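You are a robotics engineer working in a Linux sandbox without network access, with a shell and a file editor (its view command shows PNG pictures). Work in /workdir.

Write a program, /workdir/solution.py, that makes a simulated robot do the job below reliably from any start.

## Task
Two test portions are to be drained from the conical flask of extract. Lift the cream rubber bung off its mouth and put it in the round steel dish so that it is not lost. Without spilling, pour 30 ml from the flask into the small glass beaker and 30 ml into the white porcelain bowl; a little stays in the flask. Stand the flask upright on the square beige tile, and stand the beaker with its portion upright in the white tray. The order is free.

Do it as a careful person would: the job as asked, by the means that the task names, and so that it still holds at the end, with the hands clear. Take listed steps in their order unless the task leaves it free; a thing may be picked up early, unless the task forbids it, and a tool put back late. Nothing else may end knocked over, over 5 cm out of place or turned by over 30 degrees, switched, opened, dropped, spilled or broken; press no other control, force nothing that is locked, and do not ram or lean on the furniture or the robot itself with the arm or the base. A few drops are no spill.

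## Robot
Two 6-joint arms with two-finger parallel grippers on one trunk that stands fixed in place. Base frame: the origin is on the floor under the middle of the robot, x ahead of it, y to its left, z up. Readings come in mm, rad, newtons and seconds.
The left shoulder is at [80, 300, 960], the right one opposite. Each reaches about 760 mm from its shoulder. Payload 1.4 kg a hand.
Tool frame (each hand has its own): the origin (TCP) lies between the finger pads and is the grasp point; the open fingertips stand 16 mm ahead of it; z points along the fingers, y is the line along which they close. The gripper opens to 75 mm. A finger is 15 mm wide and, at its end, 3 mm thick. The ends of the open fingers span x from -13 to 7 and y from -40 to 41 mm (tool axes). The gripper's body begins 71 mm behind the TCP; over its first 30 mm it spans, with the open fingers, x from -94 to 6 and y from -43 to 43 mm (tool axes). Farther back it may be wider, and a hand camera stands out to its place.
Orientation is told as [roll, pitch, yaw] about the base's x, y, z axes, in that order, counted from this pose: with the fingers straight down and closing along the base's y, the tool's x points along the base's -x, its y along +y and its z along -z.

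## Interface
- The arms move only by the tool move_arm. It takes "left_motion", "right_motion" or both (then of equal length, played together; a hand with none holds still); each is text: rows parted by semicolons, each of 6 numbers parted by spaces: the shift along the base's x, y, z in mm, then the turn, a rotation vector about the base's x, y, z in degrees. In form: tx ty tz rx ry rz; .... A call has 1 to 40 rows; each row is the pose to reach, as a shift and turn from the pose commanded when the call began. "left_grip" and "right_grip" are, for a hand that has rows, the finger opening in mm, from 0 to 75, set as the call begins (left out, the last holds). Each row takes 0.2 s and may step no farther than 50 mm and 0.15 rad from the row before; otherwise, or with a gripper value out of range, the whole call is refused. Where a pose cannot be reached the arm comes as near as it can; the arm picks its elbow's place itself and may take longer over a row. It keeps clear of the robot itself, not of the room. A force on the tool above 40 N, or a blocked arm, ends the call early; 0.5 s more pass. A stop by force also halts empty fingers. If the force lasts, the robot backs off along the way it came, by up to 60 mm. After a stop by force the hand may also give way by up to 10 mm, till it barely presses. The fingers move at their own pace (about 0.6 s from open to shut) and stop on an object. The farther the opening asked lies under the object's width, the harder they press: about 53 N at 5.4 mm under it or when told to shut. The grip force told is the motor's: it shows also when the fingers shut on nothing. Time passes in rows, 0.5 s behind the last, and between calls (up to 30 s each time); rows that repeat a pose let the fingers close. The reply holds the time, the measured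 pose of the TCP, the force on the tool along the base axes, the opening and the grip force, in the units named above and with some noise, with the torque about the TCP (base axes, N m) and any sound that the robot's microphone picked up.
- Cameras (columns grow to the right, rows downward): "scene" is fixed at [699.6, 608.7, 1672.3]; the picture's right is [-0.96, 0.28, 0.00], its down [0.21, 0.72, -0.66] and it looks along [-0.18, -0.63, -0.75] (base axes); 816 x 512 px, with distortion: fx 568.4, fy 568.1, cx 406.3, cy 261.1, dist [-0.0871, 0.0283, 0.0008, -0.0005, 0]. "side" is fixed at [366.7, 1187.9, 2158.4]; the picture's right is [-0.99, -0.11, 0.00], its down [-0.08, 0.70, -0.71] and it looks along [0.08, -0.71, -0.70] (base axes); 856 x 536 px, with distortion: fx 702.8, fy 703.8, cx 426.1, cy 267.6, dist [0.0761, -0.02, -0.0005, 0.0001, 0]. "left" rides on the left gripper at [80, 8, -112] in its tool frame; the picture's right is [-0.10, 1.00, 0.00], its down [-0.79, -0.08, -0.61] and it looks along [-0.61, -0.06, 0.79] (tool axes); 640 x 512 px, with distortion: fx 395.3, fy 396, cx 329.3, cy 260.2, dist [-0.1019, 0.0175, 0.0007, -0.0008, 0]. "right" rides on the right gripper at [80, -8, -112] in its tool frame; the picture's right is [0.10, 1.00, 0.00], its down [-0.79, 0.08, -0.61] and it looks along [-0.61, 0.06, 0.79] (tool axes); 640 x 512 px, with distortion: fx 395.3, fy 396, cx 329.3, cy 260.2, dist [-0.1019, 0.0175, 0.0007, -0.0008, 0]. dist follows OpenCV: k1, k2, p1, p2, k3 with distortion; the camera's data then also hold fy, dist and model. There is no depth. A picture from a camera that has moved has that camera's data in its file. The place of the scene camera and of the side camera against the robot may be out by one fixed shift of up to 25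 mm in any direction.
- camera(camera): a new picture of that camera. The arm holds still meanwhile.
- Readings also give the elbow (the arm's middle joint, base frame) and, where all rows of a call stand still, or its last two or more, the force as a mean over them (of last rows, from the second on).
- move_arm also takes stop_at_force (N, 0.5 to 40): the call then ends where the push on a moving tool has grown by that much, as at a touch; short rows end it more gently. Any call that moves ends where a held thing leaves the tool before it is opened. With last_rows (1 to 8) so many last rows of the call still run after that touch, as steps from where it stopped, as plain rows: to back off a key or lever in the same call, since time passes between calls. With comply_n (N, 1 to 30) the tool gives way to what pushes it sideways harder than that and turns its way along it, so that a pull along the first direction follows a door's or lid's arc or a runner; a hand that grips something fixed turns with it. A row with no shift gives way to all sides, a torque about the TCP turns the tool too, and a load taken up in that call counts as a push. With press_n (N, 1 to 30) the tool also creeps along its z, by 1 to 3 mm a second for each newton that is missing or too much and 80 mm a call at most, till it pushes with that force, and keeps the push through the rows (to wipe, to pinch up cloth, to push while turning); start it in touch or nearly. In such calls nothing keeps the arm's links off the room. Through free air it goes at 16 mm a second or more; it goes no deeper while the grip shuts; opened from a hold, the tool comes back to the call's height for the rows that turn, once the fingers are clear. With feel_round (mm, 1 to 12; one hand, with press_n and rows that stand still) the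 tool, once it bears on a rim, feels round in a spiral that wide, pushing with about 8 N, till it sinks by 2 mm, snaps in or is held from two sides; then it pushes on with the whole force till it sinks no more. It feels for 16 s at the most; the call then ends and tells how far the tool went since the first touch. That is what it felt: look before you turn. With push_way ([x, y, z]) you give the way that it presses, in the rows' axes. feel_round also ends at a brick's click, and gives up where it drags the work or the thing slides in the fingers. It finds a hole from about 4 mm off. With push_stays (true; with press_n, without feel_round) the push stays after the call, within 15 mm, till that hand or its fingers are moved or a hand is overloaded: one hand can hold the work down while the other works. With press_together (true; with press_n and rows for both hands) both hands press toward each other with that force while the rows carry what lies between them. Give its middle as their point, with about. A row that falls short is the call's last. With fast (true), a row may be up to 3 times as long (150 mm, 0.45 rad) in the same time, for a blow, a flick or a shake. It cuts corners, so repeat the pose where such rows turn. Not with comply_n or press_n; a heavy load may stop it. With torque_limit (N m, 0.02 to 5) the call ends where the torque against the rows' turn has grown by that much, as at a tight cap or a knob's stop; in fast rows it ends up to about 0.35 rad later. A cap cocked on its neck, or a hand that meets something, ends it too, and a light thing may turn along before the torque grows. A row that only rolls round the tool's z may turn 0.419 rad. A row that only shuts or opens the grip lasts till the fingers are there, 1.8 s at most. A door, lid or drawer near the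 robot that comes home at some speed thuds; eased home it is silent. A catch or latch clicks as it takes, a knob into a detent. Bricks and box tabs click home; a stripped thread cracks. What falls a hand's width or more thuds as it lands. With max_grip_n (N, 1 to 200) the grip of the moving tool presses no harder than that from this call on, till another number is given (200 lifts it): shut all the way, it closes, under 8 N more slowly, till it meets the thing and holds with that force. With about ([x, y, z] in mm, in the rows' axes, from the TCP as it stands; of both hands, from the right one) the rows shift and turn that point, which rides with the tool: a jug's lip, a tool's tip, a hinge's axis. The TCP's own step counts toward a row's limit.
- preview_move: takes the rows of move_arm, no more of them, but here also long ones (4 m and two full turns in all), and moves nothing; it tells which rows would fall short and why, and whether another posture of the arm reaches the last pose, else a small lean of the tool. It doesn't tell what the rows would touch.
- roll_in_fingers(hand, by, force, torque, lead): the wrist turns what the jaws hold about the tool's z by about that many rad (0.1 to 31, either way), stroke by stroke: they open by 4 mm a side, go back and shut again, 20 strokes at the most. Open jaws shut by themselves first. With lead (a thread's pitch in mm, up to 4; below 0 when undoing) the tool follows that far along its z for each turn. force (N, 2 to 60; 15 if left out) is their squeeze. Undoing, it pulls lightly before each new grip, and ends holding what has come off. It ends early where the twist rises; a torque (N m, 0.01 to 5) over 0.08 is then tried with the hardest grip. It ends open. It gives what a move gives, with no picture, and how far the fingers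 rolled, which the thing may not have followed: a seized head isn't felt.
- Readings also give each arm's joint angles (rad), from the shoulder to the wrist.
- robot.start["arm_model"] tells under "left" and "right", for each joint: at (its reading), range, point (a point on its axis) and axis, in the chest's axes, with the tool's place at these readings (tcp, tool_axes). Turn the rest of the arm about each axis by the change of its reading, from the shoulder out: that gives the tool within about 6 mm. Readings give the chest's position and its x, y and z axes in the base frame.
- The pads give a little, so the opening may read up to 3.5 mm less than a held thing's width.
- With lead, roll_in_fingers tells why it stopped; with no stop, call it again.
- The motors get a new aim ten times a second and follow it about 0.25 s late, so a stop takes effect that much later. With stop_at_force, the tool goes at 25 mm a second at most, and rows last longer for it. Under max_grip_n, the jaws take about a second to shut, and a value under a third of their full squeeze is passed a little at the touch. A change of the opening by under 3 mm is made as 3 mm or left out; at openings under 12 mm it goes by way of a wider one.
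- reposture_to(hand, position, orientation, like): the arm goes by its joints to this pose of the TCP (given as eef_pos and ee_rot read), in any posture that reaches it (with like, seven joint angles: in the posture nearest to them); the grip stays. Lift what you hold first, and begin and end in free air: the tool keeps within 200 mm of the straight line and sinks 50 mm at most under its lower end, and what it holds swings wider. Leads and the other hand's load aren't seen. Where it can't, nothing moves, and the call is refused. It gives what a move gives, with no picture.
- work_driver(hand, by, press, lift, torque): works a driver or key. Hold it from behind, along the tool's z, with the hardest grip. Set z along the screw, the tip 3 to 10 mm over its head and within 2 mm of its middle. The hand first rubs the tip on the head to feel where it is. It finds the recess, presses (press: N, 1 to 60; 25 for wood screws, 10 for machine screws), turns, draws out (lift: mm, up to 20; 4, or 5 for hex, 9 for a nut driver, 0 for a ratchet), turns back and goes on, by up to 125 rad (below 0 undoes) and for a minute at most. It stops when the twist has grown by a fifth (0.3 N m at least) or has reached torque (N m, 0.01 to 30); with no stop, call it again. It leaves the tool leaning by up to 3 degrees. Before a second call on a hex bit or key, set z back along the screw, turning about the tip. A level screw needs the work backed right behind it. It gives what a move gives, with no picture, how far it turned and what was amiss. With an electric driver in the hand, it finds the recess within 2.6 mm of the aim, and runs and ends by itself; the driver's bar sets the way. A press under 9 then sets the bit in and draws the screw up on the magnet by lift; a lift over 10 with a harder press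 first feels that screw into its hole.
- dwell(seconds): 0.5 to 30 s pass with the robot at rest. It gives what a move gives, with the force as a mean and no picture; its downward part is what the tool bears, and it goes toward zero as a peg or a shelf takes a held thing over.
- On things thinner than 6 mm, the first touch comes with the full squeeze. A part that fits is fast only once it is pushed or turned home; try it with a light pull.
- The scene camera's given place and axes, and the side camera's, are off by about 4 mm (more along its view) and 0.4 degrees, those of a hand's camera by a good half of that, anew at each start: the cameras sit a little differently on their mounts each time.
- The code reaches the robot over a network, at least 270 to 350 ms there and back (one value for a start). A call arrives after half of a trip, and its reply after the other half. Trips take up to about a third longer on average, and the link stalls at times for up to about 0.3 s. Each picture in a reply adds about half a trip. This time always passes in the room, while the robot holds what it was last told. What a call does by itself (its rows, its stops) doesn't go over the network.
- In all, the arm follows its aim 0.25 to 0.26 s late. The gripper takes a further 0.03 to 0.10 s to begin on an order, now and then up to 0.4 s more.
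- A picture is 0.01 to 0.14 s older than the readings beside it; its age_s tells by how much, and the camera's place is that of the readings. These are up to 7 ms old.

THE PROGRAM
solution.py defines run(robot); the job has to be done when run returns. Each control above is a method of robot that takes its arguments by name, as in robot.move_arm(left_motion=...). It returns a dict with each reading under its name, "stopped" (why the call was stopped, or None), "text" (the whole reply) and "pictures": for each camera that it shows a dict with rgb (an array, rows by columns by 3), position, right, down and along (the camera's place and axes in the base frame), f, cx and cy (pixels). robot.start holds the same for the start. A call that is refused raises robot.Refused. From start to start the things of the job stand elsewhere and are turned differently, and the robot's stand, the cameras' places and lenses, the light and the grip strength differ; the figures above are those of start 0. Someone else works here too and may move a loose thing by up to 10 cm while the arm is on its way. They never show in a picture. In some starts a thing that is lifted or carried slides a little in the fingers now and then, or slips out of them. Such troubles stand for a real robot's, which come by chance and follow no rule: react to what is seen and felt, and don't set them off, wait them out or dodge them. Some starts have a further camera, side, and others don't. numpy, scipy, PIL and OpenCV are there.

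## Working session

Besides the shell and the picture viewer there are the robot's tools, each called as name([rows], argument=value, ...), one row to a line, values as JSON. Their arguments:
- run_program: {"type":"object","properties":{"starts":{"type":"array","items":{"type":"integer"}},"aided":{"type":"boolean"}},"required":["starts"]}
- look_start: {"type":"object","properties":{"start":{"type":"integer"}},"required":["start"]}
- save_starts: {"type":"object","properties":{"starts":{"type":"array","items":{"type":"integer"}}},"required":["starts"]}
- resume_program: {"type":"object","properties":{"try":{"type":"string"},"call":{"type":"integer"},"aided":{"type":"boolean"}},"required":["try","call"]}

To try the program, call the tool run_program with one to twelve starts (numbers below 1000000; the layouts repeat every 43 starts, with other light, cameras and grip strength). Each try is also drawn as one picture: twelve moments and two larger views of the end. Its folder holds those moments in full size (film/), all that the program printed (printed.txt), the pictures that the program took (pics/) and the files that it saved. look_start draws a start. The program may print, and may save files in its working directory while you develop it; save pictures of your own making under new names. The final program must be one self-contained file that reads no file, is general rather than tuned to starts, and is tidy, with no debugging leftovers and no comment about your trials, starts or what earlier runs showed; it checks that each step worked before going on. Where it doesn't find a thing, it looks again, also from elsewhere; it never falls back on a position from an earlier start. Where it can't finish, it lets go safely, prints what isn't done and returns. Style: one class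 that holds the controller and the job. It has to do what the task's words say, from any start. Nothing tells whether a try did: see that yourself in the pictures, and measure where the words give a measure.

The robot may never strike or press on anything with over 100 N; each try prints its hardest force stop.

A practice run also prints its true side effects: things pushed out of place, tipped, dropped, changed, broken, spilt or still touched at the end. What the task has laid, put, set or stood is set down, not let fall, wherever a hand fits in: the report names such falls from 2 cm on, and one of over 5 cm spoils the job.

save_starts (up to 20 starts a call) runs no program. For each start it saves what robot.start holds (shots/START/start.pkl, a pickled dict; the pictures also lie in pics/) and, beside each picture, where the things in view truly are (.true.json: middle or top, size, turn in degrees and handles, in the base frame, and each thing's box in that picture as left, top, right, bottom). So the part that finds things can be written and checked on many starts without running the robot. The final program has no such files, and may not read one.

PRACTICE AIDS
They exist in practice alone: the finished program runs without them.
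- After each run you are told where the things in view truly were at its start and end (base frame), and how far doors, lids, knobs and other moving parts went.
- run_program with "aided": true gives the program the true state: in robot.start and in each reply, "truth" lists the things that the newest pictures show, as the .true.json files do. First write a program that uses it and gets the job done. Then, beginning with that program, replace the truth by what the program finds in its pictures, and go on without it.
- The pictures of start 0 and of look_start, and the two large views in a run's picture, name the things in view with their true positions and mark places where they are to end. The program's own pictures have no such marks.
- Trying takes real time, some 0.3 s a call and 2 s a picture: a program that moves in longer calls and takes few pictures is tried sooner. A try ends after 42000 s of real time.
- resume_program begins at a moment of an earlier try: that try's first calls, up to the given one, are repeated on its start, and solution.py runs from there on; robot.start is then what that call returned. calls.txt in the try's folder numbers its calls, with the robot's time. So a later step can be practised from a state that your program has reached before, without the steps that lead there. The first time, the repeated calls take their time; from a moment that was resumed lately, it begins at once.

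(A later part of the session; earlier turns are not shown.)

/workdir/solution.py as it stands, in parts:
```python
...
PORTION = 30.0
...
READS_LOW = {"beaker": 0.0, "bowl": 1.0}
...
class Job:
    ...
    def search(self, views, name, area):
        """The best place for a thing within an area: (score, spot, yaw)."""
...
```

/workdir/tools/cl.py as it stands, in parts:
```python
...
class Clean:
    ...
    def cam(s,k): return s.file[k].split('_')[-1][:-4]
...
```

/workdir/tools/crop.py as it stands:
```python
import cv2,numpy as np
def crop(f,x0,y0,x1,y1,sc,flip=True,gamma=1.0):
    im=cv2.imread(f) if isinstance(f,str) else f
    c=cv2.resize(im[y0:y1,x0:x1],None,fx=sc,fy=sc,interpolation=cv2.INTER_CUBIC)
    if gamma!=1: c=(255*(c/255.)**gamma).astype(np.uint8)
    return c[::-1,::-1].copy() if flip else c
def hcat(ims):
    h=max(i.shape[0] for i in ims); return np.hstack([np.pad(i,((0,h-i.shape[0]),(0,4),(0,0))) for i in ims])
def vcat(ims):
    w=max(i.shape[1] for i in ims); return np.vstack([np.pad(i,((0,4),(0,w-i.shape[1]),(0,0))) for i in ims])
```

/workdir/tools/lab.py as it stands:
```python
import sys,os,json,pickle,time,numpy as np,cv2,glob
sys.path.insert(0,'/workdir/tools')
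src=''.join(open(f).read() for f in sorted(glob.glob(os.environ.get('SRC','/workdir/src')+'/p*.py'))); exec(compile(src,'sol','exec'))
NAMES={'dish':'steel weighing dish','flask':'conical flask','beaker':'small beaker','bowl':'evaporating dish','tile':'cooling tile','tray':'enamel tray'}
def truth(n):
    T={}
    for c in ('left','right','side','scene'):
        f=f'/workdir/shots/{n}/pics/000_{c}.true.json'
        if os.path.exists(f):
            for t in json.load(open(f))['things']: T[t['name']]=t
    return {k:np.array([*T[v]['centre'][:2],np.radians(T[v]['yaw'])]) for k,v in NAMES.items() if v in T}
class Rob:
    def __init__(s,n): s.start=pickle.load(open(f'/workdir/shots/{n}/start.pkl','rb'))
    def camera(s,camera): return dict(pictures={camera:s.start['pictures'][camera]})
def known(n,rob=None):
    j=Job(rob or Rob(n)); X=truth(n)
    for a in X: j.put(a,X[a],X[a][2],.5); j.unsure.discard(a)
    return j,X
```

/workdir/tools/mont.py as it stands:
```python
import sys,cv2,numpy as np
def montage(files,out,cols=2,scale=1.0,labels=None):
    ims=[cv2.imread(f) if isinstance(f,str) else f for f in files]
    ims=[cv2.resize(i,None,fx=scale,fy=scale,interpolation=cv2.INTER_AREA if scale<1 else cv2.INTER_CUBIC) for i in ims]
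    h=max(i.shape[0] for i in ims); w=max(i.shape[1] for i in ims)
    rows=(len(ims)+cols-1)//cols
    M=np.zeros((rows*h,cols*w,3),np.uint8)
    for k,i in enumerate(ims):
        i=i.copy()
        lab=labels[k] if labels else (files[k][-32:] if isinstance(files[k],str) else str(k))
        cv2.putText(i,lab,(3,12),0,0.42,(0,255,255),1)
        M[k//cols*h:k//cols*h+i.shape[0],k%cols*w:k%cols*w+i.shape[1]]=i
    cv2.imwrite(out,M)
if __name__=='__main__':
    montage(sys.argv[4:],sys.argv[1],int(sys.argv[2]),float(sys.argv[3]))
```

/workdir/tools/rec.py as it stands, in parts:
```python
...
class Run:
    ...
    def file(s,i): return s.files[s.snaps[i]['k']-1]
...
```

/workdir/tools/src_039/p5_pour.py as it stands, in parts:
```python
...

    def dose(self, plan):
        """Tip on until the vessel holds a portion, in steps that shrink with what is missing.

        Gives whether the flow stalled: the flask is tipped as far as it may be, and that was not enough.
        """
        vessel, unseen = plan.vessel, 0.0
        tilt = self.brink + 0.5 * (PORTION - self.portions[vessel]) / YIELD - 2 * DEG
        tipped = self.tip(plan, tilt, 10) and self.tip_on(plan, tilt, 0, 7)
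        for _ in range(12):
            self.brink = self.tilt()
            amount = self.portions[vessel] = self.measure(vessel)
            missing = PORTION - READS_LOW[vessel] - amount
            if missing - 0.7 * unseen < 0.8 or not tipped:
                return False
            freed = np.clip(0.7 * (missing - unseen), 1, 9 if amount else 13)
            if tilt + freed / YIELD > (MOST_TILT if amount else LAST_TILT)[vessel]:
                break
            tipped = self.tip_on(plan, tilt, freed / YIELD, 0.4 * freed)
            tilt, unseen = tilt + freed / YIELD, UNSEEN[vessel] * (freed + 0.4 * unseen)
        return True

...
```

View /workdir/view/a.png

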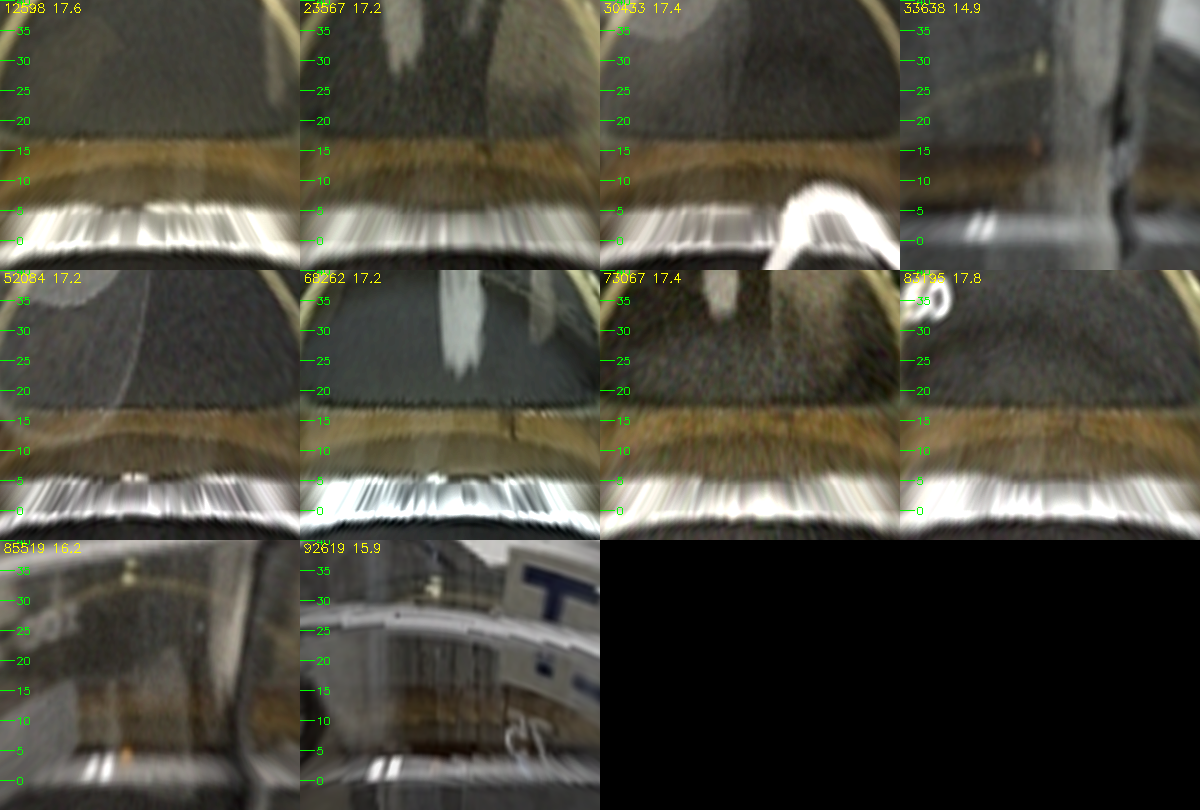

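```bash
cd /workdir/tools && export OMP_NUM_THREADS=1 OPENBLAS_NUM_THREADS=1; for r in 035 033 031 029; do python h61.py $r | while read n rest; do echo "$r $n $rest | $(tail -1 ../runs/${r}_start$n/printed.txt | cut -c1-80)"; done; done
```

```text
035 14815 18 left d370 e37 level 17.4 | done, with 29 ml in the beaker and 31 ml in the bowl
035 37299 10 right d374 e39 level 16.9 | done, with 30 ml in the beaker and 30 ml in the bowl
035 4645 16 right d365 e38 level 17.4 | done, with 29 ml in the beaker and 31 ml in the bowl
035 52301 5 left d701 e22 level 17.8 | done, with 31 ml in the beaker and 32 ml in the bowl
035 59867 14 left d362 e37 level 18.1 | done, with 29 ml in the beaker and 33 ml in the bowl
035 63843 10 left d375 e39 level 17.6 | not done: the flask is not in its place on the tile
035 68971 10 left d367 e38 level 17.6 | done, with 29 ml in the beaker and 30 ml in the bowl
035 69133 14 left d349 e38 level 17.9 | done, with 31 ml in the beaker and 34 ml in the bowl
035 71134 10 left d371 e39 level 17.6 | done, with 30 ml in the beaker and 31 ml in the bowl
035 9412 10 left d367 e37 level 17.8 | done, with 31 ml in the beaker and 32 ml in the bowl
033 27276 10 right d367 e38 level 17.4 | not done: the bowl holds 36 ml
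033 3501 10 right d368 e40 level 17.1 | done, with 31 ml in the beaker and 34 ml in the bowl
033 3707 10 right d365 e38 level 17.2 | done, with 29 ml in the beaker and 30 ml in the bowl
033 39253 10 right d326 e47 level 17.2 | done, with 30 ml in the beaker and 31 ml in the bowl
033 65978 14 right d433 e36 level 17.9 | done, with 30 ml in the beaker and 29 ml in the bowl
033 72551 10 right d367 e38 level 17.8 | done, with 30 ml in the beaker and 32 ml in the bowl
033 72713 10 right d369 e39 level 17.4 | done, with 30 ml in the beaker and 30 ml in the bowl
033 74679 10 left d366 e39 level 17.4 | done, with 28 ml in the beaker and 32 ml in the bowl
033 74954 10 right d366 e37 level 17.4 | done, with 29 ml in the beaker and 30 ml in the bowl
033 7755 10 right d368 e39 level 17.6 | done, with 30 ml in the beaker and 30 ml in the bowl
033 80285 10 right d323 e46 level 16.9 | done, with 30 ml in the beaker and 32 ml in the bowl
033 88352 14 right d372 e37 level 17.6 | not done: the beaker holds 0 ml
031 12928 15 left d357 e36 level 17.8 | done, with 33 ml in the beaker and 30 ml in the bowl
031 1650 14 right d432 e36 level 17.6 | not done: the flask is not in its place on the tile; the beaker is not in its pl
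031 20661 10 right d367 e39 level 17.2 | done, with 32 ml in the beaker and 27 ml in the bowl
031 25292 10 right d374 e39 level 17.2 | done, with 31 ml in the beaker and 32 ml in the bowl
031 27804 14 right d428 e35 level 18.3 | done, with 31 ml in the beaker and 28 ml in the bowl
031 43764 14 left d354 e35 level 19.4 | done, with 28 ml in the beaker and 28 ml in the bowl
031 43849 14 left d366 e38 level 17.8 | done, with 31 ml in the beaker and 30 ml in the bowl
031 44852 10 right d369 e38 level 17.4 | done, with 29 ml in the beaker and 30 ml in the bowl
031 5523 10 right d325 e46 level 16.9 | done, with 29 ml in the beaker and 31 ml in the bowl
031 66135 10 right d368 e38 level 17.6 | done, with 29 ml in the beaker and 30 ml in the bowl
031 68874 10 left d375 e39 level 17.6 | done, with 31 ml in the beaker and 30 ml in the bowl
031 83218 14 left d436 e36 level 17.8 | done, with 29 ml in the beaker and 33 ml in the bowl
029 10613 5 left d679 e24 level 19.1 | done, with 28 ml in the beaker and 32 ml in the bowl
029 13192 10 right d368 e39 level 17.4 | not done: the bowl holds 34 ml
029 13519 10 right d362 e37 level 17.9 | done, with 29 ml in the beaker and 29 ml in the bowl
029 14957 10 right d371 e39 level 17.2 | done, with 31 ml in the beaker and 33 ml in the bowl
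029 20583 10 right d372 e39 level 17.4 | done, with 30 ml in the beaker and 33 ml in the bowl
029 24494 10 right d320 e47 level 17.1 | not done: the bowl holds 35 ml
029 27499 10 right d369 e39 level 17.4 | done, with 30 ml in the beaker and 32 ml in the bowl
029 38793 10 right d368 e38 level 17.6 | done, with 32 ml in the beaker and 33 ml in the bowl
029 50021 10 left d369 e39 level 17.4 | done, with 28 ml in the beaker and 33 ml in the bowl
029 60220 10 right d368 e38 level 17.2 | done, with 30 ml in the beaker and 33 ml in the bowl
029 68796 10 right d368 e38 level 17.8 | done, with 27 ml in the beaker and 32 ml in the bowl
029 68854 14 left d363 e37 level 18.3 | done, with 33 ml in the beaker and 31 ml in the bowl
```

```bash
cd /workdir/tools && export OMP_NUM_THREADS=1 OPENBLAS_NUM_THREADS=1; cat > h62.py <<'E'
from cl import *
ims=[];labs=[]
for n in (33638,30433,52084,83195,85519,92619):
    c=Clean('038',n)
    ks=[k for k in sorted(c.file) if c.cam(k)=='right']
    single=[k for k in ks if not (k-1 in c.file and c.cam(k-1)=='left')]
    for k in single[-3:]:
        im=cv2.imread(c.file[k])[0:330,0:640][::-1,::-1][30:330,215:430].copy()
        ims.append(im); labs.append(f'{n} {k}')
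montage(ims,'/workdir/view/a.png',6,1.0,labs)
E
python h62.py
```

```text
(no output)
```

View /workdir/view/a.png

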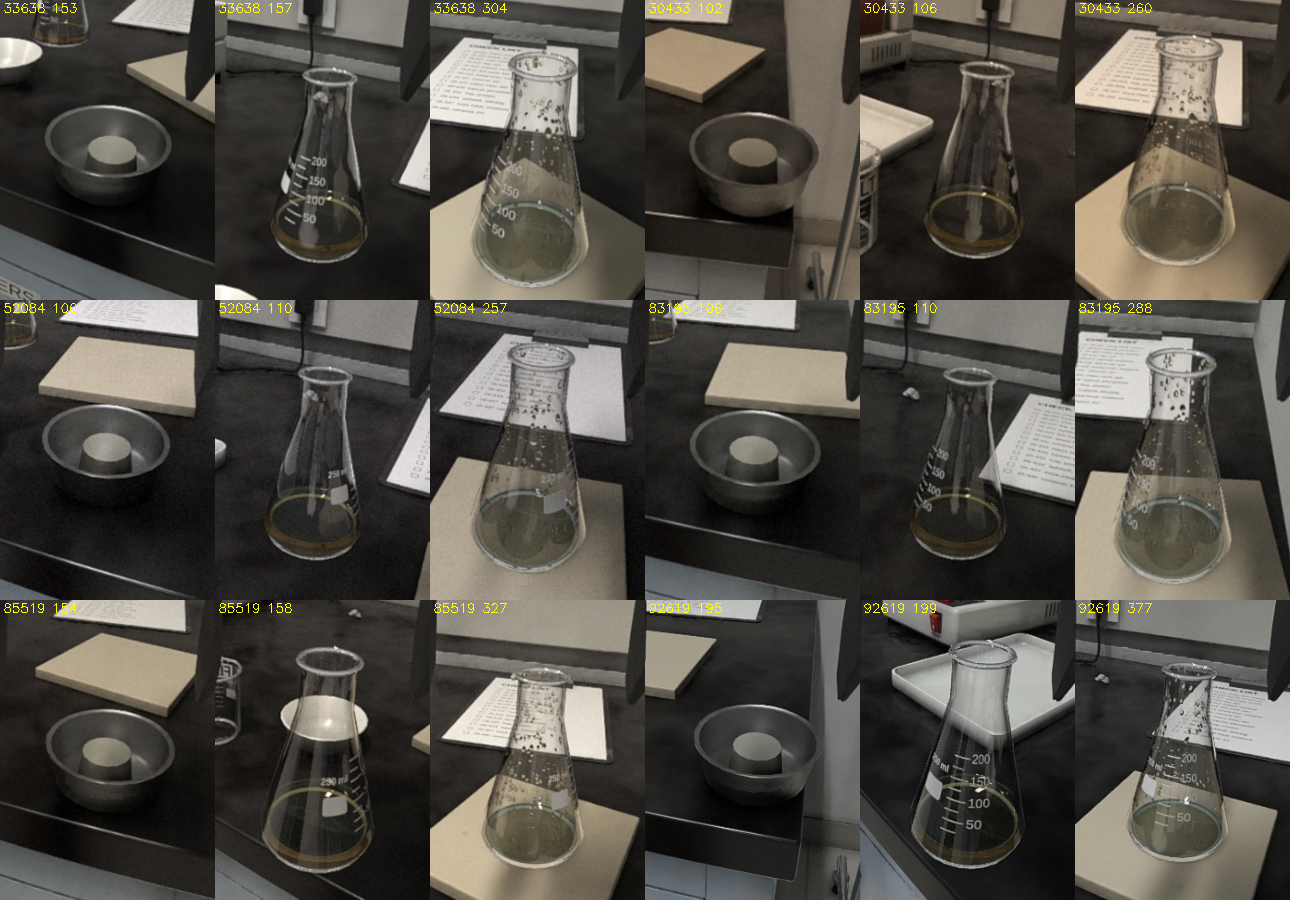

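```bash
cd /workdir && cat src/p6_work.py
```

```text
    # ------------------------------------------------------------ making room

    def pours_with(self, grip):
        """Whether the right hand, holding the flask so, can do the pours that are due and reach the tile."""
        if not firm(grip):
            return False
        for vessel in self.due:
            plans = islice(self.pour_plans(vessel, grip, 8, self.highest_fall), 6)
            if not any(next(self.lookouts(plan, grip), None) for plan in plans):
                return False
        return self.plan_stand("right", "flask", grip, self.spots_on("tile", "flask")) is not None

    def hand_for_bung(self, ignore=()):
        """A hand that can take the bung and reach into the dish with it, or None."""
        for hand in ("right", "left"):
            if self.plan_grasp(hand, "bung", lambda grip: self.plan_stow(hand, grip) is not None, ignore):
                return hand
        return None

    def flask_at_hand(self, suits=None, ignore=()):
        """Whether the bung can be taken, if it is still on, and then the flask by the right hand."""
        return ((not self.capped or self.hand_for_bung(ignore) is not None)
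                and self.plan_grasp("right", "flask", suits, ignore) is not None)

    def fits_tray(self, grip):
        return self.plan_stand("left", "beaker", grip, self.spots_on("tray", "beaker")) is not None

    def workable(self):
        return (self.flask_at_hand(self.pours_with)
                and self.plan_grasp("left", "beaker", self.fits_tray, ["flask"]) is not None)

    def bare(self, views, spot, radius):
        """Whether some picture shows nothing but the dark bench round a spot."""
        disc = np.vstack([ring(share * radius, 0, 0, 48)[:, :3] for share in np.linspace(0.1, 1, 16)]) + spot
        for view in views:
            pixels = project(view, apply(np.linalg.inv(self.eye(view)), disc))
            if sample(view.clear, pixels).mean() > 0.97 and sample(view.brightness, pixels).max() < -0.7:
                return True
        return False

    def free_spots(self, name, views):
        """Bare places on the bench for a thing, the nearest first."""
        (near, _), (right, left) = WORK_AREA
        spots = np.array([[x, y, self.bench()] for x in range(near + 100, 780, 25)
                          for y in range(right + 200, left - 200, 25)])
        radius = BULK[name][0][0]
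        for other in set(STANDING) - {name}:
            spots = spots[footprint_distance(other, self.where(other), spots) > radius + 25]
        distances = np.linalg.norm(spots - self.spot(name), axis=1)
        spots = spots[distances > 35][np.argsort(distances[distances > 35])]
        return [spot for spot in spots if self.bare(views, spot, radius + 10)]

    def holds_if(self, name, spot, test):
        """The outcome of a test, were a thing standing at spot."""
        anchor = self.anchor[name]
        self.anchor[name] = shifted(anchor, spot - self.spot(name))
        outcome = test()
        self.anchor[name] = anchor
        return outcome

    def shift_thing(self, name, test):
        """Move a thing to the nearest bare place where the test holds, with either hand; whether that was tried."""
        hands = sorted(HANDS, key=lambda hand: np.linalg.norm(self.spot(name) - self.arms[hand].points[0]))
        hands = ([hand for hand in hands if self.plan_grasp(hand, name, firm)]
                 or [hand for hand in hands if self.plan_grasp(hand, name, least=4)][:1])
        for spot in self.free_spots(name, self.look(*HANDS)) if hands else ():
            if not all(self.holds_if(name, spot + shift, test) for shift in ([0, 0, 0], [8, 8, 0], [-8, -8, 0])):
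                continue
            for hand in hands:
                def suits(grip):
                    return self.plan_stand(hand, name, grip, [spot]) is not None

                if self.plan_grasp(hand, name, suits, least=4):
                    self.carry(hand, name, lambda: self.stand(hand, None, [spot]), suits)
                    self.withdraw(hand)
                    return True
        return False

    def free_flask(self, suits, least):
        """Move the beaker if it keeps both hands from a grip on the flask that suits; whether that was tried."""
        def free(ignore=()):
            return any(self.plan_grasp(hand, "flask", suits, ignore, least) for hand in HANDS)

        return not free() and free(["beaker"]) and self.shift_thing("beaker", free)

    def arrange(self):
        """Move the flask into the right hand's reach and the beaker out of its way, as far as needed."""
        for _ in range(6):
            if self.workable():
                return
            for hand in HANDS:
                self.withdraw(hand)
            if self.flask_at_hand(None, ["beaker"]) and self.shift_thing("beaker", self.workable):
                continue
            if self.free_flask(firm, 7) or self.free_flask(None, 7) or self.free_flask(None, 4):
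                continue
            if not (self.shift_thing("flask", self.workable) or self.shift_thing("flask", self.flask_at_hand)):
                return

    # ------------------------------------------------------------ the job

    def placed(self, name):
        """Whether a thing was last seen standing where it belongs, with all its foot."""
        goal = GOALS[name]
        if self.support[name] != goal or self.holder(name) or name in self.unsure:
            return False
        return name == "bung" or footprint_distance(goal, self.where(goal), self.spot(name)) < 4 - BULK[name][0][0]

    def undone(self):
        """What is still to do, in words."""
        return ([f"the {name} is not in its place on the {GOALS[name]}" for name in GOALS if not self.placed(name)]
                + [f"the {vessel} holds {amount:.0f} ml" for vessel, amount in self.portions.items()
                   if abs(amount - PORTION) > 4])

    def unstop(self):
        for _ in range(4):
            if self.capped and not self.hand_for_bung():
                self.arrange()
            hand = self.hand_for_bung() or "right"
            self.carry(hand, "bung", lambda: self.stow_bung(hand))
            if self.placed("bung"):
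                del self.anchor["bung"]
                return

    def share_out(self):
        """Pour the portions and stand the flask on the tile; the last tries are for the tile alone."""
        for tried in range(6):
            if self.capped or self.support["bung"] == "flask":
                return
            if tried > 3:
                self.due.clear()
            if self.due:
                self.arrange()
            self.carry("right", "flask", self.drain, self.pours_with)
            if self.placed("flask") and not self.due:
                return
            self.highest_fall += 2

    def serve(self):
        for _ in range(4):
            self.carry("left", "beaker", lambda: self.stand("left", "tray"), self.fits_tray)
            if self.placed("beaker"):
                return

    def clear_hands(self):
        for hand in HANDS:
            if self.arms[hand].held:
                self.attempt(lambda: self.set_down(hand))
            if not self.arms[hand].held:
                self.withdraw(hand)

    def work(self):
        """Do the job, step by step; a step that can't be done is told and left."""
        for step in (self.survey, self.unstop, self.share_out, self.serve, self.clear_hands):
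            stuck = step != self.survey and (self.unsure - {"bung"} or any(arm.held for arm in self.arms.values()))
            try:
                if step == self.clear_hands or not stuck:
                    step()
            except (RuntimeError, self.robot.Refused) as trouble:
                print(f"given up: {trouble}")
        amounts = " and ".join(f"{amount:.0f} ml in the {vessel}" for vessel, amount in self.portions.items())
        print("not done: " + "; ".join(self.undone()) if self.undone() else f"done, with {amounts}")
```

```bash
cd /workdir && cat src/p4_job.py
```

```text
    # ------------------------------------------------------------ picking and placing

    def spot(self, name):
        """The middle of a thing's foot; None stands for the bench."""
        if name is None:
            return UP * self.bench()
        if name == "bung" and self.capped:
            return self.spot("flask") + UP * FLASK_HEIGHT
        return self.where(name)[:3, 3]

    def stands_on(self, name):
        return "flask" if name == "bung" and self.capped else self.support[name]

    def seed(self, hand, point):
        """Joint angles from which to solve for a pose near a point."""
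        return np.array([self.heading(hand, point), 0.9, 1.6, -0.3, np.pi / 2, 0.0])

    def clear_path(self, hand, goals, margin, ignore=(), carried=None, slack=SLACK):
        """Whether an arm reaches a row of poses and keeps a margin to all else, the other arm aside."""
        path = self.solve_all(hand, goals, self.seed(hand, goals[0][:3, 3]), slack)
        return path is not None and self.room(hand, path, ("arm", *ignore), carried) >= margin

    def inspect(self, hand, name):
        """Look at a thing from close by, if the hand can get there."""
        top = self.spot(name) + UP * BULK[name][-1][1]
        point = top - UP * 0.6 * (top[2] - self.bench())
        for distance, elevation in ((280, 38), (330, 30), (330, 48), (400, 30), (480, 25)):
            if self.travel(hand, self.vantage(hand, point, distance, elevation * DEG), margin=30):
                break
        return self.look(hand)

    def stays(self, name, covered=False):
        """Look; whether a thing is seen where it stood or, if a hand covers it, at least nowhere else.

        One picture that shows it plainly will do, since something may stand before the other cameras.
        """
        before, views = self.spot(name), self.look(*HANDS)
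        shows = (name is None or covered or self.presence(views, name)[0] > GONE
                 or any(self.presence([view], name)[0] > SEEN[name] for view in views))
        return shows and np.linalg.norm(self.spot(name) - before) < ASTRAY

    def look_again(self, name):
        """Take both arms out of the way, and look all over the bench for a thing that has been moved."""
        for hand in HANDS:
            self.withdraw(hand)
        views = self.look(*HANDS)
        if self.find(views, name, WORK_AREA, max(self.presence(views, name)[0] + 0.15, SEEN[name])):
            self.fuse(views, [name])

    def locate(self, hand, name):
        """Look for a thing that has left the hand, on whatever it may have come to stand; gives views of it."""
        places = {None: around(self.spot(name), 260)}
        for support in ("dish", "flask", "tile") if name == "bung" else ("tile", "tray"):
            places[support] = around(self.spot(support), 18 if support == "flask" else 1.7 * BULK[support][0][0])
        self.unsure.add(name)
        views = self.inspect(hand, name)
        for _ in range(2):
            leads = []
            for support, area in places.items():
                self.support[name] = support
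                leads.append((*self.search(views, name, area), support))
            for score, spot, _, support in sorted(leads, key=lambda lead: -lead[0]):
                if score < 0.75 * SEEN[name]:
                    break
                self.support[name] = support
                self.put(name, spot, 0, 5)
                views = self.inspect(hand, name)
                if self.find(views, name, around(spot, 15), SEEN[name]):
                    self.fuse(views, [name])
                    return views
            self.withdraw(hand)
            views = self.look(*HANDS)
        self.support[name] = None
        raise RuntimeError(f"the {name} is not to be seen standing anywhere")

    @staticmethod
    def grip_of(hold):
        """The pose that a thing has in the tool's frame when it is taken with this hold."""
        height, short, dip = hold
        return np.linalg.inv(backed(pose(UP * height, pointing(0, dip * DEG)), short))

    @staticmethod
    def standoff(goal):
        return shifted(backed(goal, 62), UP * 12)

    @staticmethod
    def lifted(goal):
        return shifted(backed(goal, 8), UP * 40)

    def grasp_pose(self, name, heading, hold):
        return pose(self.spot(name), UP * heading) @ np.linalg.inv(self.grip_of(hold))

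    def plan_grasp(self, hand, name, suits=None, ignore=(), least=7):
        """A way (heading, hold) for a hand to take a thing, or None; suits tells which grips will do."""
        ignore = [name, *ignore] + ["flask"] * (self.stands_on(name) == "flask")
        verdicts = {}
        for margin in sorted({14, 7, least}, reverse=True):
            turns = (0, -15, 15, -30, 30, -45, 45, -60, 60) if margin >= 7 else (0, -5, 5, -10, 10, -20, 20, -30, 30)
            for turn in turns:
                for hold in GRASPS[name].holds:
                    heading = self.heading(hand, self.spot(name)) + turn * DEG
                    goal = self.grasp_pose(name, heading, hold)
                    stops = [backed(goal, 7 - margin), backed(goal, 30), self.standoff(goal), self.lifted(goal)]
                    if verdicts.get(hold, True) and self.clear_path(hand, stops, margin, ignore):
                        verdicts[hold] = suits is None or suits(self.grip_of(hold))
                        if verdicts[hold]:
                            return heading, hold
        return None

    def close_in(self, hand, name, way, mark):
        """Ease the open fingers round a thing from its standoff, as long as the mark stays in place."""
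        for distance in (20, 0, None):
            if not self.stays(mark):
                return False
            goals = [backed(self.grasp_pose(name, *way), short) for short in range(4)]
            goal = next((goal for goal in goals if self.solve(hand, goal) is not None), goals[0])
            if distance is not None and not self.straight(hand, backed(goal, distance)):
                return False
        return self.settle(hand, goal) < 5

    def reach_for(self, hand, name, suits):
        """Bring the open fingers round a thing, following it if it is moved meanwhile."""
        mark = "flask" if self.stands_on(name) == "flask" else name
        for _ in range(4):
            if self.presence(self.inspect(hand, name), mark)[0] > GONE:
                way = self.plan_grasp(hand, name, suits, least=2)
                if way is None:
                    return False
                if self.travel(hand, self.standoff(self.grasp_pose(name, *way))):
                    if self.close_in(hand, name, way, mark):
                        return True
                    self.straight(hand, self.standoff(self.tool(hand)))
            self.look_again(mark)
        return False

    def nearer(self, hand):
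        """A pose for the held thing a little nearer to the arm than it stood, or None if there is no room."""
        arm = self.arms[hand]
        for distance in (35, 25, 15):
            frame = arm.origin[1] @ pose([-distance, 0, 0])
            goal = frame @ np.linalg.inv(arm.grip)
            if (self.clear_path(hand, [goal], 6, ["bench"])
                    and self.clear_path(hand, [self.standoff(goal)], 6, (), (None, None))):
                return frame
        return None

    def pick(self, hand, name, suits=None):
        """Take a thing and lift it a little; suits tells which grips will do for what follows.

        What only the fingertips reach stays just clear of the bench, to be set down nearer by.
        """
        arm, grasp = self.arms[hand], GRASPS[name]
        if self.opening(hand) < 70:
            self.grip(hand, 75)
        if not self.reach_for(hand, name, suits):
            return False
        width = self.grip(hand, 0, grasp.force)
        tool, spot, support = self.tool(hand), self.spot(name), self.stands_on(name)
        grip = np.linalg.inv(tool) @ pose(spot, UP * np.arctan2(tool[1, 2], tool[0, 2]))
        grip[1, 3] -= apply(grip, UP * np.linalg.inv(grip)[2, 3])[1]
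        if not well_gripped(name, grip, width, support == "flask"):
            self.let_go(hand)
            raise InterruptedError(f"the fingers missed the {name}")
        arm.held, arm.grip, arm.origin = name, grip, (support, tool @ grip)
        self.capped = self.capped and name != "bung"
        self.restart(name, grip, GRIP_SPREAD)
        self.follow(hand, [self.angles(hand)] * 4, weight=0.8 * grasp.weight, rest=0)
        nearer = None if support or firm(grip) else self.nearer(hand)
        raised = self.lifted(tool) if nearer is None else shifted(backed(tool, 5), UP * 18)
        if not self.straight(hand, raised, speed=6, weight=grasp.weight):
            self.straight(hand, tool, speed=3, weight=0.0)
            self.release(hand, support)
            self.let_go(hand)
            raise InterruptedError(f"the {name} did not come up freely")
        if nearer is not None:
            arm.origin = None, nearer
            raise InterruptedError(f"only the fingertips reach the {name}")
        self.look(*HANDS)
        self.check_hold(hand)
        return True

    def check_hold(self, hand):
        """Break off the step if the held thing no longer sits in the fingers as it was taken."""
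        arm = self.arms[hand]
        if slippage(arm.grip, self.in_hand(arm.held)) > 1:
            raise InterruptedError(f"the {arm.held} slid in the fingers")

    def let_go(self, hand):
        """Open the fingers and draw them away from what they held; shut on nothing, they draw away first."""
        shut = self.opening(hand) < SHUT
        if not shut:
            self.grip(hand, 75)
        self.straight(hand, self.standoff(self.tool(hand)))
        if shut:
            self.grip(hand, 75)

    def plan_stand(self, hand, name, grip, spots, ignore=()):
        """A pose on one of the spots in which a thing with this grip can be stood, or None."""
        for margin in (14, 7):
            for spot in spots:
                for turn in (0, -15, 15, -30, 30, -45, 45):
                    frame = pose(spot, UP * (self.heading(hand, spot) + turn * DEG))
                    goal = frame @ np.linalg.inv(grip)
                    empty = [backed(goal, -4), self.standoff(goal)]
                    if (self.clear_path(hand, empty, margin, [name, *ignore], (None, None))
                            and self.clear_path(hand, [self.lifted(goal)], margin, ignore, (name, grip))):
                        return frame
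        return None

    def spots_on(self, support, name):
        """Places for a thing well inside the tile or the tray, the middle first."""
        frame = self.where(support)
        slack = np.array(HALF_SIDES[support]) - BULK[name][0][0] - (14 if support == "tile" else 28)
        grid = [np.array([a, b]) * slack for a in (0, -0.5, 0.5, -1, 1) for b in (0, -0.5, 0.5, -1, 1)]
        return [apply(frame, np.r_[offset, FLOORS[support]]) for offset in sorted(grid, key=np.linalg.norm)]

    def lower(self, hand, support, frame):
        """Ease the held thing down into a pose on a support and let go of it there, unless that moves."""
        name, base = self.arms[hand].held, self.spot(support)

        def goal(height):
            return shifted(frame, self.spot(support) - base + UP * height) @ np.linalg.inv(self.in_hand(name))

        if not self.stays(support):
            return False
        self.straight(hand, goal(9), speed=6)
        if self.stays(support, covered=True):
            self.settle(hand, goal(5), within=2)
            self.straight(hand, goal(-3), speed=1.5, weight=0.0)
            if self.spot(name)[2] - frame[2, 3] < 12:
                self.release(hand, support)
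                self.let_go(hand)
                return True
        self.straight(hand, self.lifted(self.tool(hand)), speed=6, weight=0.85 * GRASPS[name].weight)
        return False

    def stand(self, hand, support, spots=None):
        """Stand the held thing upright on the tile or the tray, or else on one of some spots of the bench."""
        name = self.arms[hand].held
        for _ in range(4):
            places = self.spots_on(support, name) if spots is None else spots
            frame = self.plan_stand(hand, name, self.in_hand(name), places)
            if frame is None:
                return False
            arrived = self.travel(hand, self.lifted(frame @ np.linalg.inv(self.in_hand(name))))
            if arrived and self.lower(hand, support, frame):
                return True
            if support:
                self.look_again(support)
        return False

    def set_down(self, hand):
        """Put whatever a hand holds back where it was taken from, or else where it belongs."""
        arm = self.arms[hand]
        if arm.held == "bung":
            return self.stow_bung(hand)
        support, frame = arm.origin
        if np.linalg.norm(self.spot(arm.held) - frame[:3, 3]) < 60 and self.lower(hand, support, frame):
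            return True
        return (self.stand(hand, support, [frame[:3, 3]]) or self.stand(hand, GOALS[arm.held])
                or self.stand(hand, None, self.free_spots(arm.held, self.look(*HANDS))) or self.retrace(hand))

    def retrace(self, hand):
        """The last resort: put the held thing back just as it was taken, however it now seems to sit."""
        arm = self.arms[hand]
        support, frame = arm.origin
        self.restart(arm.held, arm.grip, GRIP_SPREAD)
        if not self.withdraw(hand):
            return False
        self.straight(hand, frame @ np.linalg.inv(arm.grip), speed=3, weight=0.0)
        self.release(hand, support)
        self.let_go(hand)
        return True

    def over_dish(self, grip, axes, height):
        """The tool's pose that has the bung's lowest point at a height over the middle of the dish."""
        balls = moved_balls(pose(turn=axes) @ grip, thing_balls("bung"))
        ahead = 4 * rotation(UP * np.arctan2(axes[1, 2], axes[0, 2]))[:, 0]
        return pose(self.spot("dish") + ahead + UP * (height - (balls[:, 2] - balls[:, 3]).min()), axes)

    def plan_stow(self, hand, grip):
        """Tool axes with which a hand can reach into the dish with the bung, or None."""
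        for turn in (0, -20, 20, -40, 40):
            for dip in (46, 54, 62, 72):
                axes = pointing(self.heading(hand, self.spot("dish")) + turn * DEG, dip * DEG)
                goals = [self.over_dish(grip, axes, height) for height in (12, 65)]
                if self.clear_path(hand, goals, 9, ["dish"], (None, None)):
                    return axes
        return None

    def stow_bung(self, hand):
        """Set the held bung down in the dish."""
        grip = self.in_hand("bung")
        for _ in range(4):
            axes = self.plan_stow(hand, grip)
            arrived = axes is not None and self.travel(hand, self.over_dish(grip, axes, 65))
            if not (arrived and self.stays("dish")):
                self.look_again("dish")
                continue
            self.straight(hand, self.over_dish(grip, axes, 26))
            if not self.stays("dish", covered=True):
                self.straight(hand, shifted(self.tool(hand), UP * 40))
                self.look_again("dish")
                continue
            self.settle(hand, self.over_dish(grip, axes, 16))
            self.straight(hand, self.over_dish(grip, axes, 5), speed=2, weight=0.0)
            above = shifted(self.tool(hand), UP * 65)
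            self.release(hand, "dish")
            self.grip(hand, 48)
            self.straight(hand, above)
            self.grip(hand, 75)
            return True
        return False

    @staticmethod
    def attempt(step):
        """Do a step as far as it goes; a thing that slips ends it."""
        try:
            step()
        except InterruptedError as trouble:
            print(f"{trouble}; taking it anew")

    def carry(self, hand, name, deliver, suits=None):
        """Try to pick a thing up and deliver it. Either way the hand ends empty and the thing is seen to stand."""
        arm, other = self.arms[hand], HANDS[hand == "left"]
        self.withdraw(other)
        self.attempt(lambda: self.pick(hand, name, suits) and deliver())
        if arm.held:
            self.withdraw(other)
            self.attempt(lambda: self.set_down(hand))
        if arm.held:
            raise RuntimeError(f"found no way to set the {name} down")
        if self.opening(hand) < 70:
            self.let_go(hand)
        self.check_stand(hand, "flask" if name == "bung" and self.capped else name)

    def shows_bung(self, views):
        """Whether the pictures bear out the flask with the bung on it as well as without."""
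        shares = {}
        for capped in (not self.capped, self.capped):
            self.capped = capped
            shares[capped] = self.presence(views, "flask")[0]
        return shares[True] > shares[False] - 0.04

    def check_stand(self, hand, name):
        """Make sure where a thing stands after it was handled. The flask may have lost its bung meanwhile."""
        stoppered = name == "flask" and self.capped
        views = [] if name in self.unsure else self.inspect(hand, name)
        if not views or self.presence(views, name)[0] < SEEN[name] - 0.12:
            self.capped = self.capped and not stoppered
            views = self.locate(hand, name)
        if stoppered:
            self.capped = self.shows_bung(views)
            if not self.capped:
                self.put("bung", self.spot(name), 0, 5)
                self.locate(hand, "bung")
```

```bash
cd /workdir && sed -n 1,135p solution.py; grep -n -i -E "open\(|pickle|truth|debug|trial|start[0-9 ]|imwrite|\.save" solution.py; grep -c "^class " solution.py; grep -c "^def " solution.py
```

```text
"""Drain two 30 ml portions from a conical flask with a two-armed robot.

Lengths are in mm and poses are 4 x 4 matrices in the base frame. One Kalman filter holds the
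places of the things together with the errors of the cameras and of the arms' joint readings;
every picture refines it by fitting the things' contours.
"""
from itertools import islice
from types import SimpleNamespace

import cv2
import numpy as np
from scipy.spatial.distance import cdist

UP = np.array([0.0, 0.0, 1.0])
HANDS = ("left", "right")
JOINTS = [0, 1, 3, 4, 5, 6]
DEG = np.pi / 180

# The bench: height of its top, and the part of it where the job's things are looked for.
BENCH = 788.0
WORK_AREA = ((430, 880), (-440, 480))

# Each thing as a stack of (half width, height), the widest first; all but two are round.
BULK = {
    "tray": [(90, 22)],
    "tile": [(75, 12)],
    "bowl": [(43, 33)],
    "dish": [(43, 34)],
    "flask": [(41, 45), (33, 75), (26, 105), (20, 138)],
    "beaker": [(28, 72)],
    "bung": [(20, 26)],
}
STANDING = ("tray", "tile", "bowl", "dish", "flask", "beaker")
HALF_SIDES = {"tray": (129.8, 89.8), "tile": (74.8, 74.8)}
FLASK_HEIGHT, BUNG_HEIGHT, LIP_RADIUS = 138.0, 26.0, 16.5
# How high over the bench a thing stands on each support.
FLOORS = {None: 0.0, "tile": 12.0, "tray": 3.0, "dish": 2.0, "flask": FLASK_HEIGHT}
GOALS = {"bung": "dish", "flask": "tile", "beaker": "tray"}
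# The share of its contour that must show for a thing to count as seen; much looks a little like a bung,
# and any pale patch a little like the bowl.
SEEN = {"bung": 0.66, "bowl": 0.55, "dish": 0.45, "tile": 0.45, "tray": 0.45, "flask": 0.38, "beaker": 0.38}
# With less than this share showing, or when it is seen farther off than this, a thing is no longer where it was.
GONE, ASTRAY = 0.15, 12.0

# How a thing is taken: the squeeze (N), its weight (N), and the holds, the best
# first: height of the tool's point, how far that stops short of the axis, dip of the fingers.
GRASPS = {
    "bung": SimpleNamespace(force=20, weight=0.3,
                            holds=((18, 2, 24), (18, 2, 34), (18, 3, 14), (25, 0, 72), (25, 0, 55))),
    "flask": SimpleNamespace(force=200, weight=2.05,
                             holds=((108, 5, 18), (108, 5, 26), (108, 5, 34), (109, 6, 10), (116, 8, 3),
                                    (114, 11.5, 5))),
    "beaker": SimpleNamespace(force=25, weight=0.5,
                              holds=((46, 0, 42), (46, 0, 52), (54, 0, 35), (46, 0, 62), (58, 3, 28))),
}
# How uncertain a thing's pose in the fingers is when it has just been taken.
GRIP_SPREAD = (1.5, 0.4, 1.5, 1e-3, 0.02, 0.01)

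# The portion (ml), and the inside of the two vessels as (height, radius).
PORTION = 30.0
INSIDES = {
    "beaker": [(2.3, 24.5), (32, 24.5)],
    "bowl": [(4.2, 22.7), (5, 24.1), (9, 27.6), (13, 30.2), (18, 33), (25, 36.3), (32, 39.3)],
}
# The heights at which a level is looked for.
LEVELS = np.arange(2, 31, 0.25)
# How steeply a camera looks down on a vessel to read its level, and how far the flask is tipped
# to the side of the fingers, the best first (degrees).
WATCH_ANGLES = {"beaker": (38, 34, 43, 30), "bowl": (48, 54, 42, 36, 30)}
POUR_SIDES = (40, 50, 60, 70, -45, -57, -68)
# How far before a vessel's middle the flask's lip is held, as the stream leaves it in an arc, how high
# over the rim at the least, and how far flask and hand keep off the rim.
SETBACK = {"beaker": 13.0, "bowl": 19.0}
LEAST_FALL, RIM_GAP = 6.5, 4.0
# Tilts that the flask passes on its way to a pour.
WAY_TILTS = np.array([0, 15, 27, 42, 60, 78, 89]) * DEG
# The tilt at which the flask begins to run, and the ml that each further radian frees; for each
# pour, the tilt that it is planned up to and the greatest that it may take.
FIRST_TILT, YIELD = 88 * DEG, 6.0 / DEG
LAST_TILT = {"beaker": 98.5 * DEG, "bowl": 104 * DEG}
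MOST_TILT = {"beaker": 103 * DEG, "bowl": 108 * DEG}
# The share of what a step frees that is still to drip, or is hidden by ripples, when the vessel is next read.
UNSEEN = {"beaker": 0.0, "bowl": 0.6}
# How much too little (ml) is read off a vessel while the pouring hand is over it.
READS_LOW = {"beaker": 0.0, "bowl": 1.0}

# Kinds of contour: bright inside and dark outside, a thin bright line, an edge of either sense;
# then the tints that the inside and the surroundings of a thing may have.
STEP, LINE, EDGE, WHITE, BEIGE, AMBER, YELLOW, STEEL, DARK, PALE = range(10)

# The arm: stiffness (N mm / rad) and friction (as an angle of lag) of its joints.
STIFFNESS = np.array([80e3, 80e3, 80e3, 10e3, 10e3, 10e3])
FRICTION = np.array([0.18, 0.65, 0.5, 0.4, 0.32, 0.3]) * DEG
# The elbow stays bent by this much (rad), lest it snap through.
LEAST_BEND = 0.38
# What a plan leaves to spare of each joint's range, more so for a pour, and the gap that the arms keep between them.
SLACK = np.array([0.02, 0.02, 0.12, 0.02, 0.02, 0.02])
POUR_SLACK = np.array([0.02, 0.02, 0.19, 0.02, 0.02, 0.02])
ARM_GAP = 35.0
# With less than this opening, the fingers hold nothing.
SHUT = 15.0
# Corners of a finger (tool x, distance from its pad, tool z).
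FINGER = np.array([[4, 0, 17], [-7, 0, 16], [-7, 3, 16], [3, 8, -7], [-22, 0, 0], [-22, 6, 0],
                   [-36, 0, -19], [-36, 12, -19], [4, 16, -30], [-52, 0, -43], [-52, 20, -43],
                   [5, 25, -52], [4, 25, -65], [4, 0, -62], [-30, 25, -62], [-65, 25, -62],
                   [-65, 0, -62]], float)
# The outer and the inner edge of a finger as its camera sees them.
FINGER_EDGES = (np.array([[6.1, 21.1, -44.9], [5.9, 7.4, -11.4], [5.9, 2.9, 13.6]]),
                np.array([[-7.7, 0, 12.9], [-15.6, 0, 4.5], [-20.6, 0, -2.7], [-38.7, 0, -32.7]]))
# The rest of the hand, with its camera, as balls (tool x, y, z, radius).
HAND_BALLS = np.array([[x, y, -84, 15] for x in (-8, -44, -80) for y in (-36, 0, 36)]
                      + [[-43, 0, z, 34] for z in (-120, -150, -180)]
                      + [[80, 0, -116, 25], [50, 0, -125, 10], [20, 0, -135, 10]], float)


# ---------------------------------------------------------------- geometry

def rotation(vector):
    return cv2.Rodrigues(np.asarray(vector, float))[0]


def rotation_vector(matrix):
    return cv2.Rodrigues(np.ascontiguousarray(matrix[:3, :3]))[0].ravel()


def pose(position=(0, 0, 0), turn=(0, 0, 0)):
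    """A pose from a position and a rotation vector or matrix."""
    result = np.eye(4)
    result[:3, :3] = turn if np.ndim(turn) == 2 else rotation(turn)
    result[:3, 3] = position
    return result


def apply(frame, points):
    return points @ frame[:3, :3].T + frame[:3, 3]
219:    """Poses from start to goal on a way that swings round the upright axis through base."""
423:                rows.append(np.c_[points, np.tile([*(side * (start - end) / 30), STEP], (count, 1))])
1138:        base, start = self.arms[hand].points[0], self.tool(hand)
1
52
```

```bash
cd /workdir && export OMP_NUM_THREADS=1 OPENBLAS_NUM_THREADS=1 && python - <<'E'
p='src/p5_pour.py'; s=open(p).read()
s=s.replace('''    def dose(self, plan):
''','''    def wanted(self, vessel):
        """What a vessel is to get (ml): a trifle less if the other got too much, so that some stays in the flask."""
        other = sum(self.portions.values()) - self.portions[vessel]
        return PORTION - np.clip(other - PORTION, 0, 1.5)

    def dose(self, plan):
''',1)
s=s.replace("missing = PORTION - READS_LOW[vessel] - amount","missing = self.wanted(vessel) - READS_LOW[vessel] - amount",1)
open(p,'w').write(s)
E
grep -n "wanted" src/*.py; bash tools/fin.sh && python -c "import solution; print('ok')" && diff solution.py tools/solution_039.py; awk 'length>120' solution.py | wc -l; ls shots | wc -l; ls shots/*/pics/000_side.png | wc -l; cd tools; (timeout 400 python m1.py 0 5 9 > /tmp/ma.txt 2>&1 &) ; timeout 400 python m1.py 20 33 42 > /tmp/mb.txt 2>&1; sleep 5; cut -c1-220 /tmp/ma.txt /tmp/mb.txt | tail -20; cd ..; python -c "
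import random,os,re
used={int(re.search(r'start(\d+)',d).group(1)) for d in os.listdir('runs')}|{int(d) for d in os.listdir('shots')}
last={int(re.search(r'start(\d+)',d).group(1))%43 for d in os.listdir('runs') if d.startswith('038')}
r=random.SystemRandom()
out=[]
while len(out)<10:
    s=r.randrange(1000,999999)
    if s not in used and s%43 not in last|{o%43 for o in out}: out.append(s)
print(out,[o%43 for o in out])
"; diff solution.py tools/solution_039.py | wc -l
```

```text
src/p5_pour.py:171:    def wanted(self, vessel):
src/p5_pour.py:187:            missing = self.wanted(vessel) - READS_LOW[vessel] - amount
ok
1735,1739d1734
<     def wanted(self, vessel):
<         """What a vessel is to get (ml): a trifle less if the other got too much, so that some stays in the flask."""
<         other = sum(self.portions.values()) - self.portions[vessel]
<         return PORTION - np.clip(other - PORTION, 0, 1.5)
< 
1751c1746
<             missing = self.wanted(vessel) - READS_LOW[vessel] - amount
---
>             missing = PORTION - READS_LOW[vessel] - amount
0
108
108
 0 Rbu>dish arr0s (108,5,18) be(50,25,8|d419 e37 f0.16) bo(50,55,7|d349 e48 f0.09) Rfl>tile Lbe>tray done, with 30 ml in the beaker and 28 ml in the bowl  sim 298 real 5
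 5 Rbu>dish arr1s (116,8,3) be(70,12,10|d379 e37 f0.12) bo(50,55,7|d319 e48 f0.06) Rfl>tile Lbe>tray done, with 30 ml in the beaker and 28 ml in the bowl  sim 298 real 6
 9 Rbu>dish arr0s (108,5,18) be(40,40,6|d349 e37 f0.09) bo(50,55,7|d319 e47 f0.06) Rfl>tile Lbe>tray done, with 29 ml in the beaker and 28 ml in the bowl  sim 304 real 3
20 Rbu>dish arr0s (108,5,18) be(60,25,10|d349 e37 f0.09) bo(50,55,7|d319 e47 f0.06) Rfl>tile Lbe>tray done, with 30 ml in the beaker and 28 ml in the bowl  sim 298 real 3
33 (109,6,10) Lfl>[707, 9] arr3s Rbu>dish arr0s (108,5,18) be(50,25,8|d349 e37 f0.09) bo(50,55,7|d349 e47 f0.09) Rfl>tile Lbe>tray done, with 30 ml in the beaker and 28 ml in the bowl  sim 346 real 8
42 Lbu>dish arr0s (116,8,3) be(60,25,10|d349 e37 f0.09) bo(40,55,6|d319 e47 f0.06) Rfl>tile Lbe>tray done, with 30 ml in the beaker and 28 ml in the bowl  sim 306 real 3
[886293, 461606, 523509, 261884, 590942, 724760, 328397, 290484, 981290, 150885] [20, 1, 27, 14, 36, 38, 6, 19, 30, 41]
10
```

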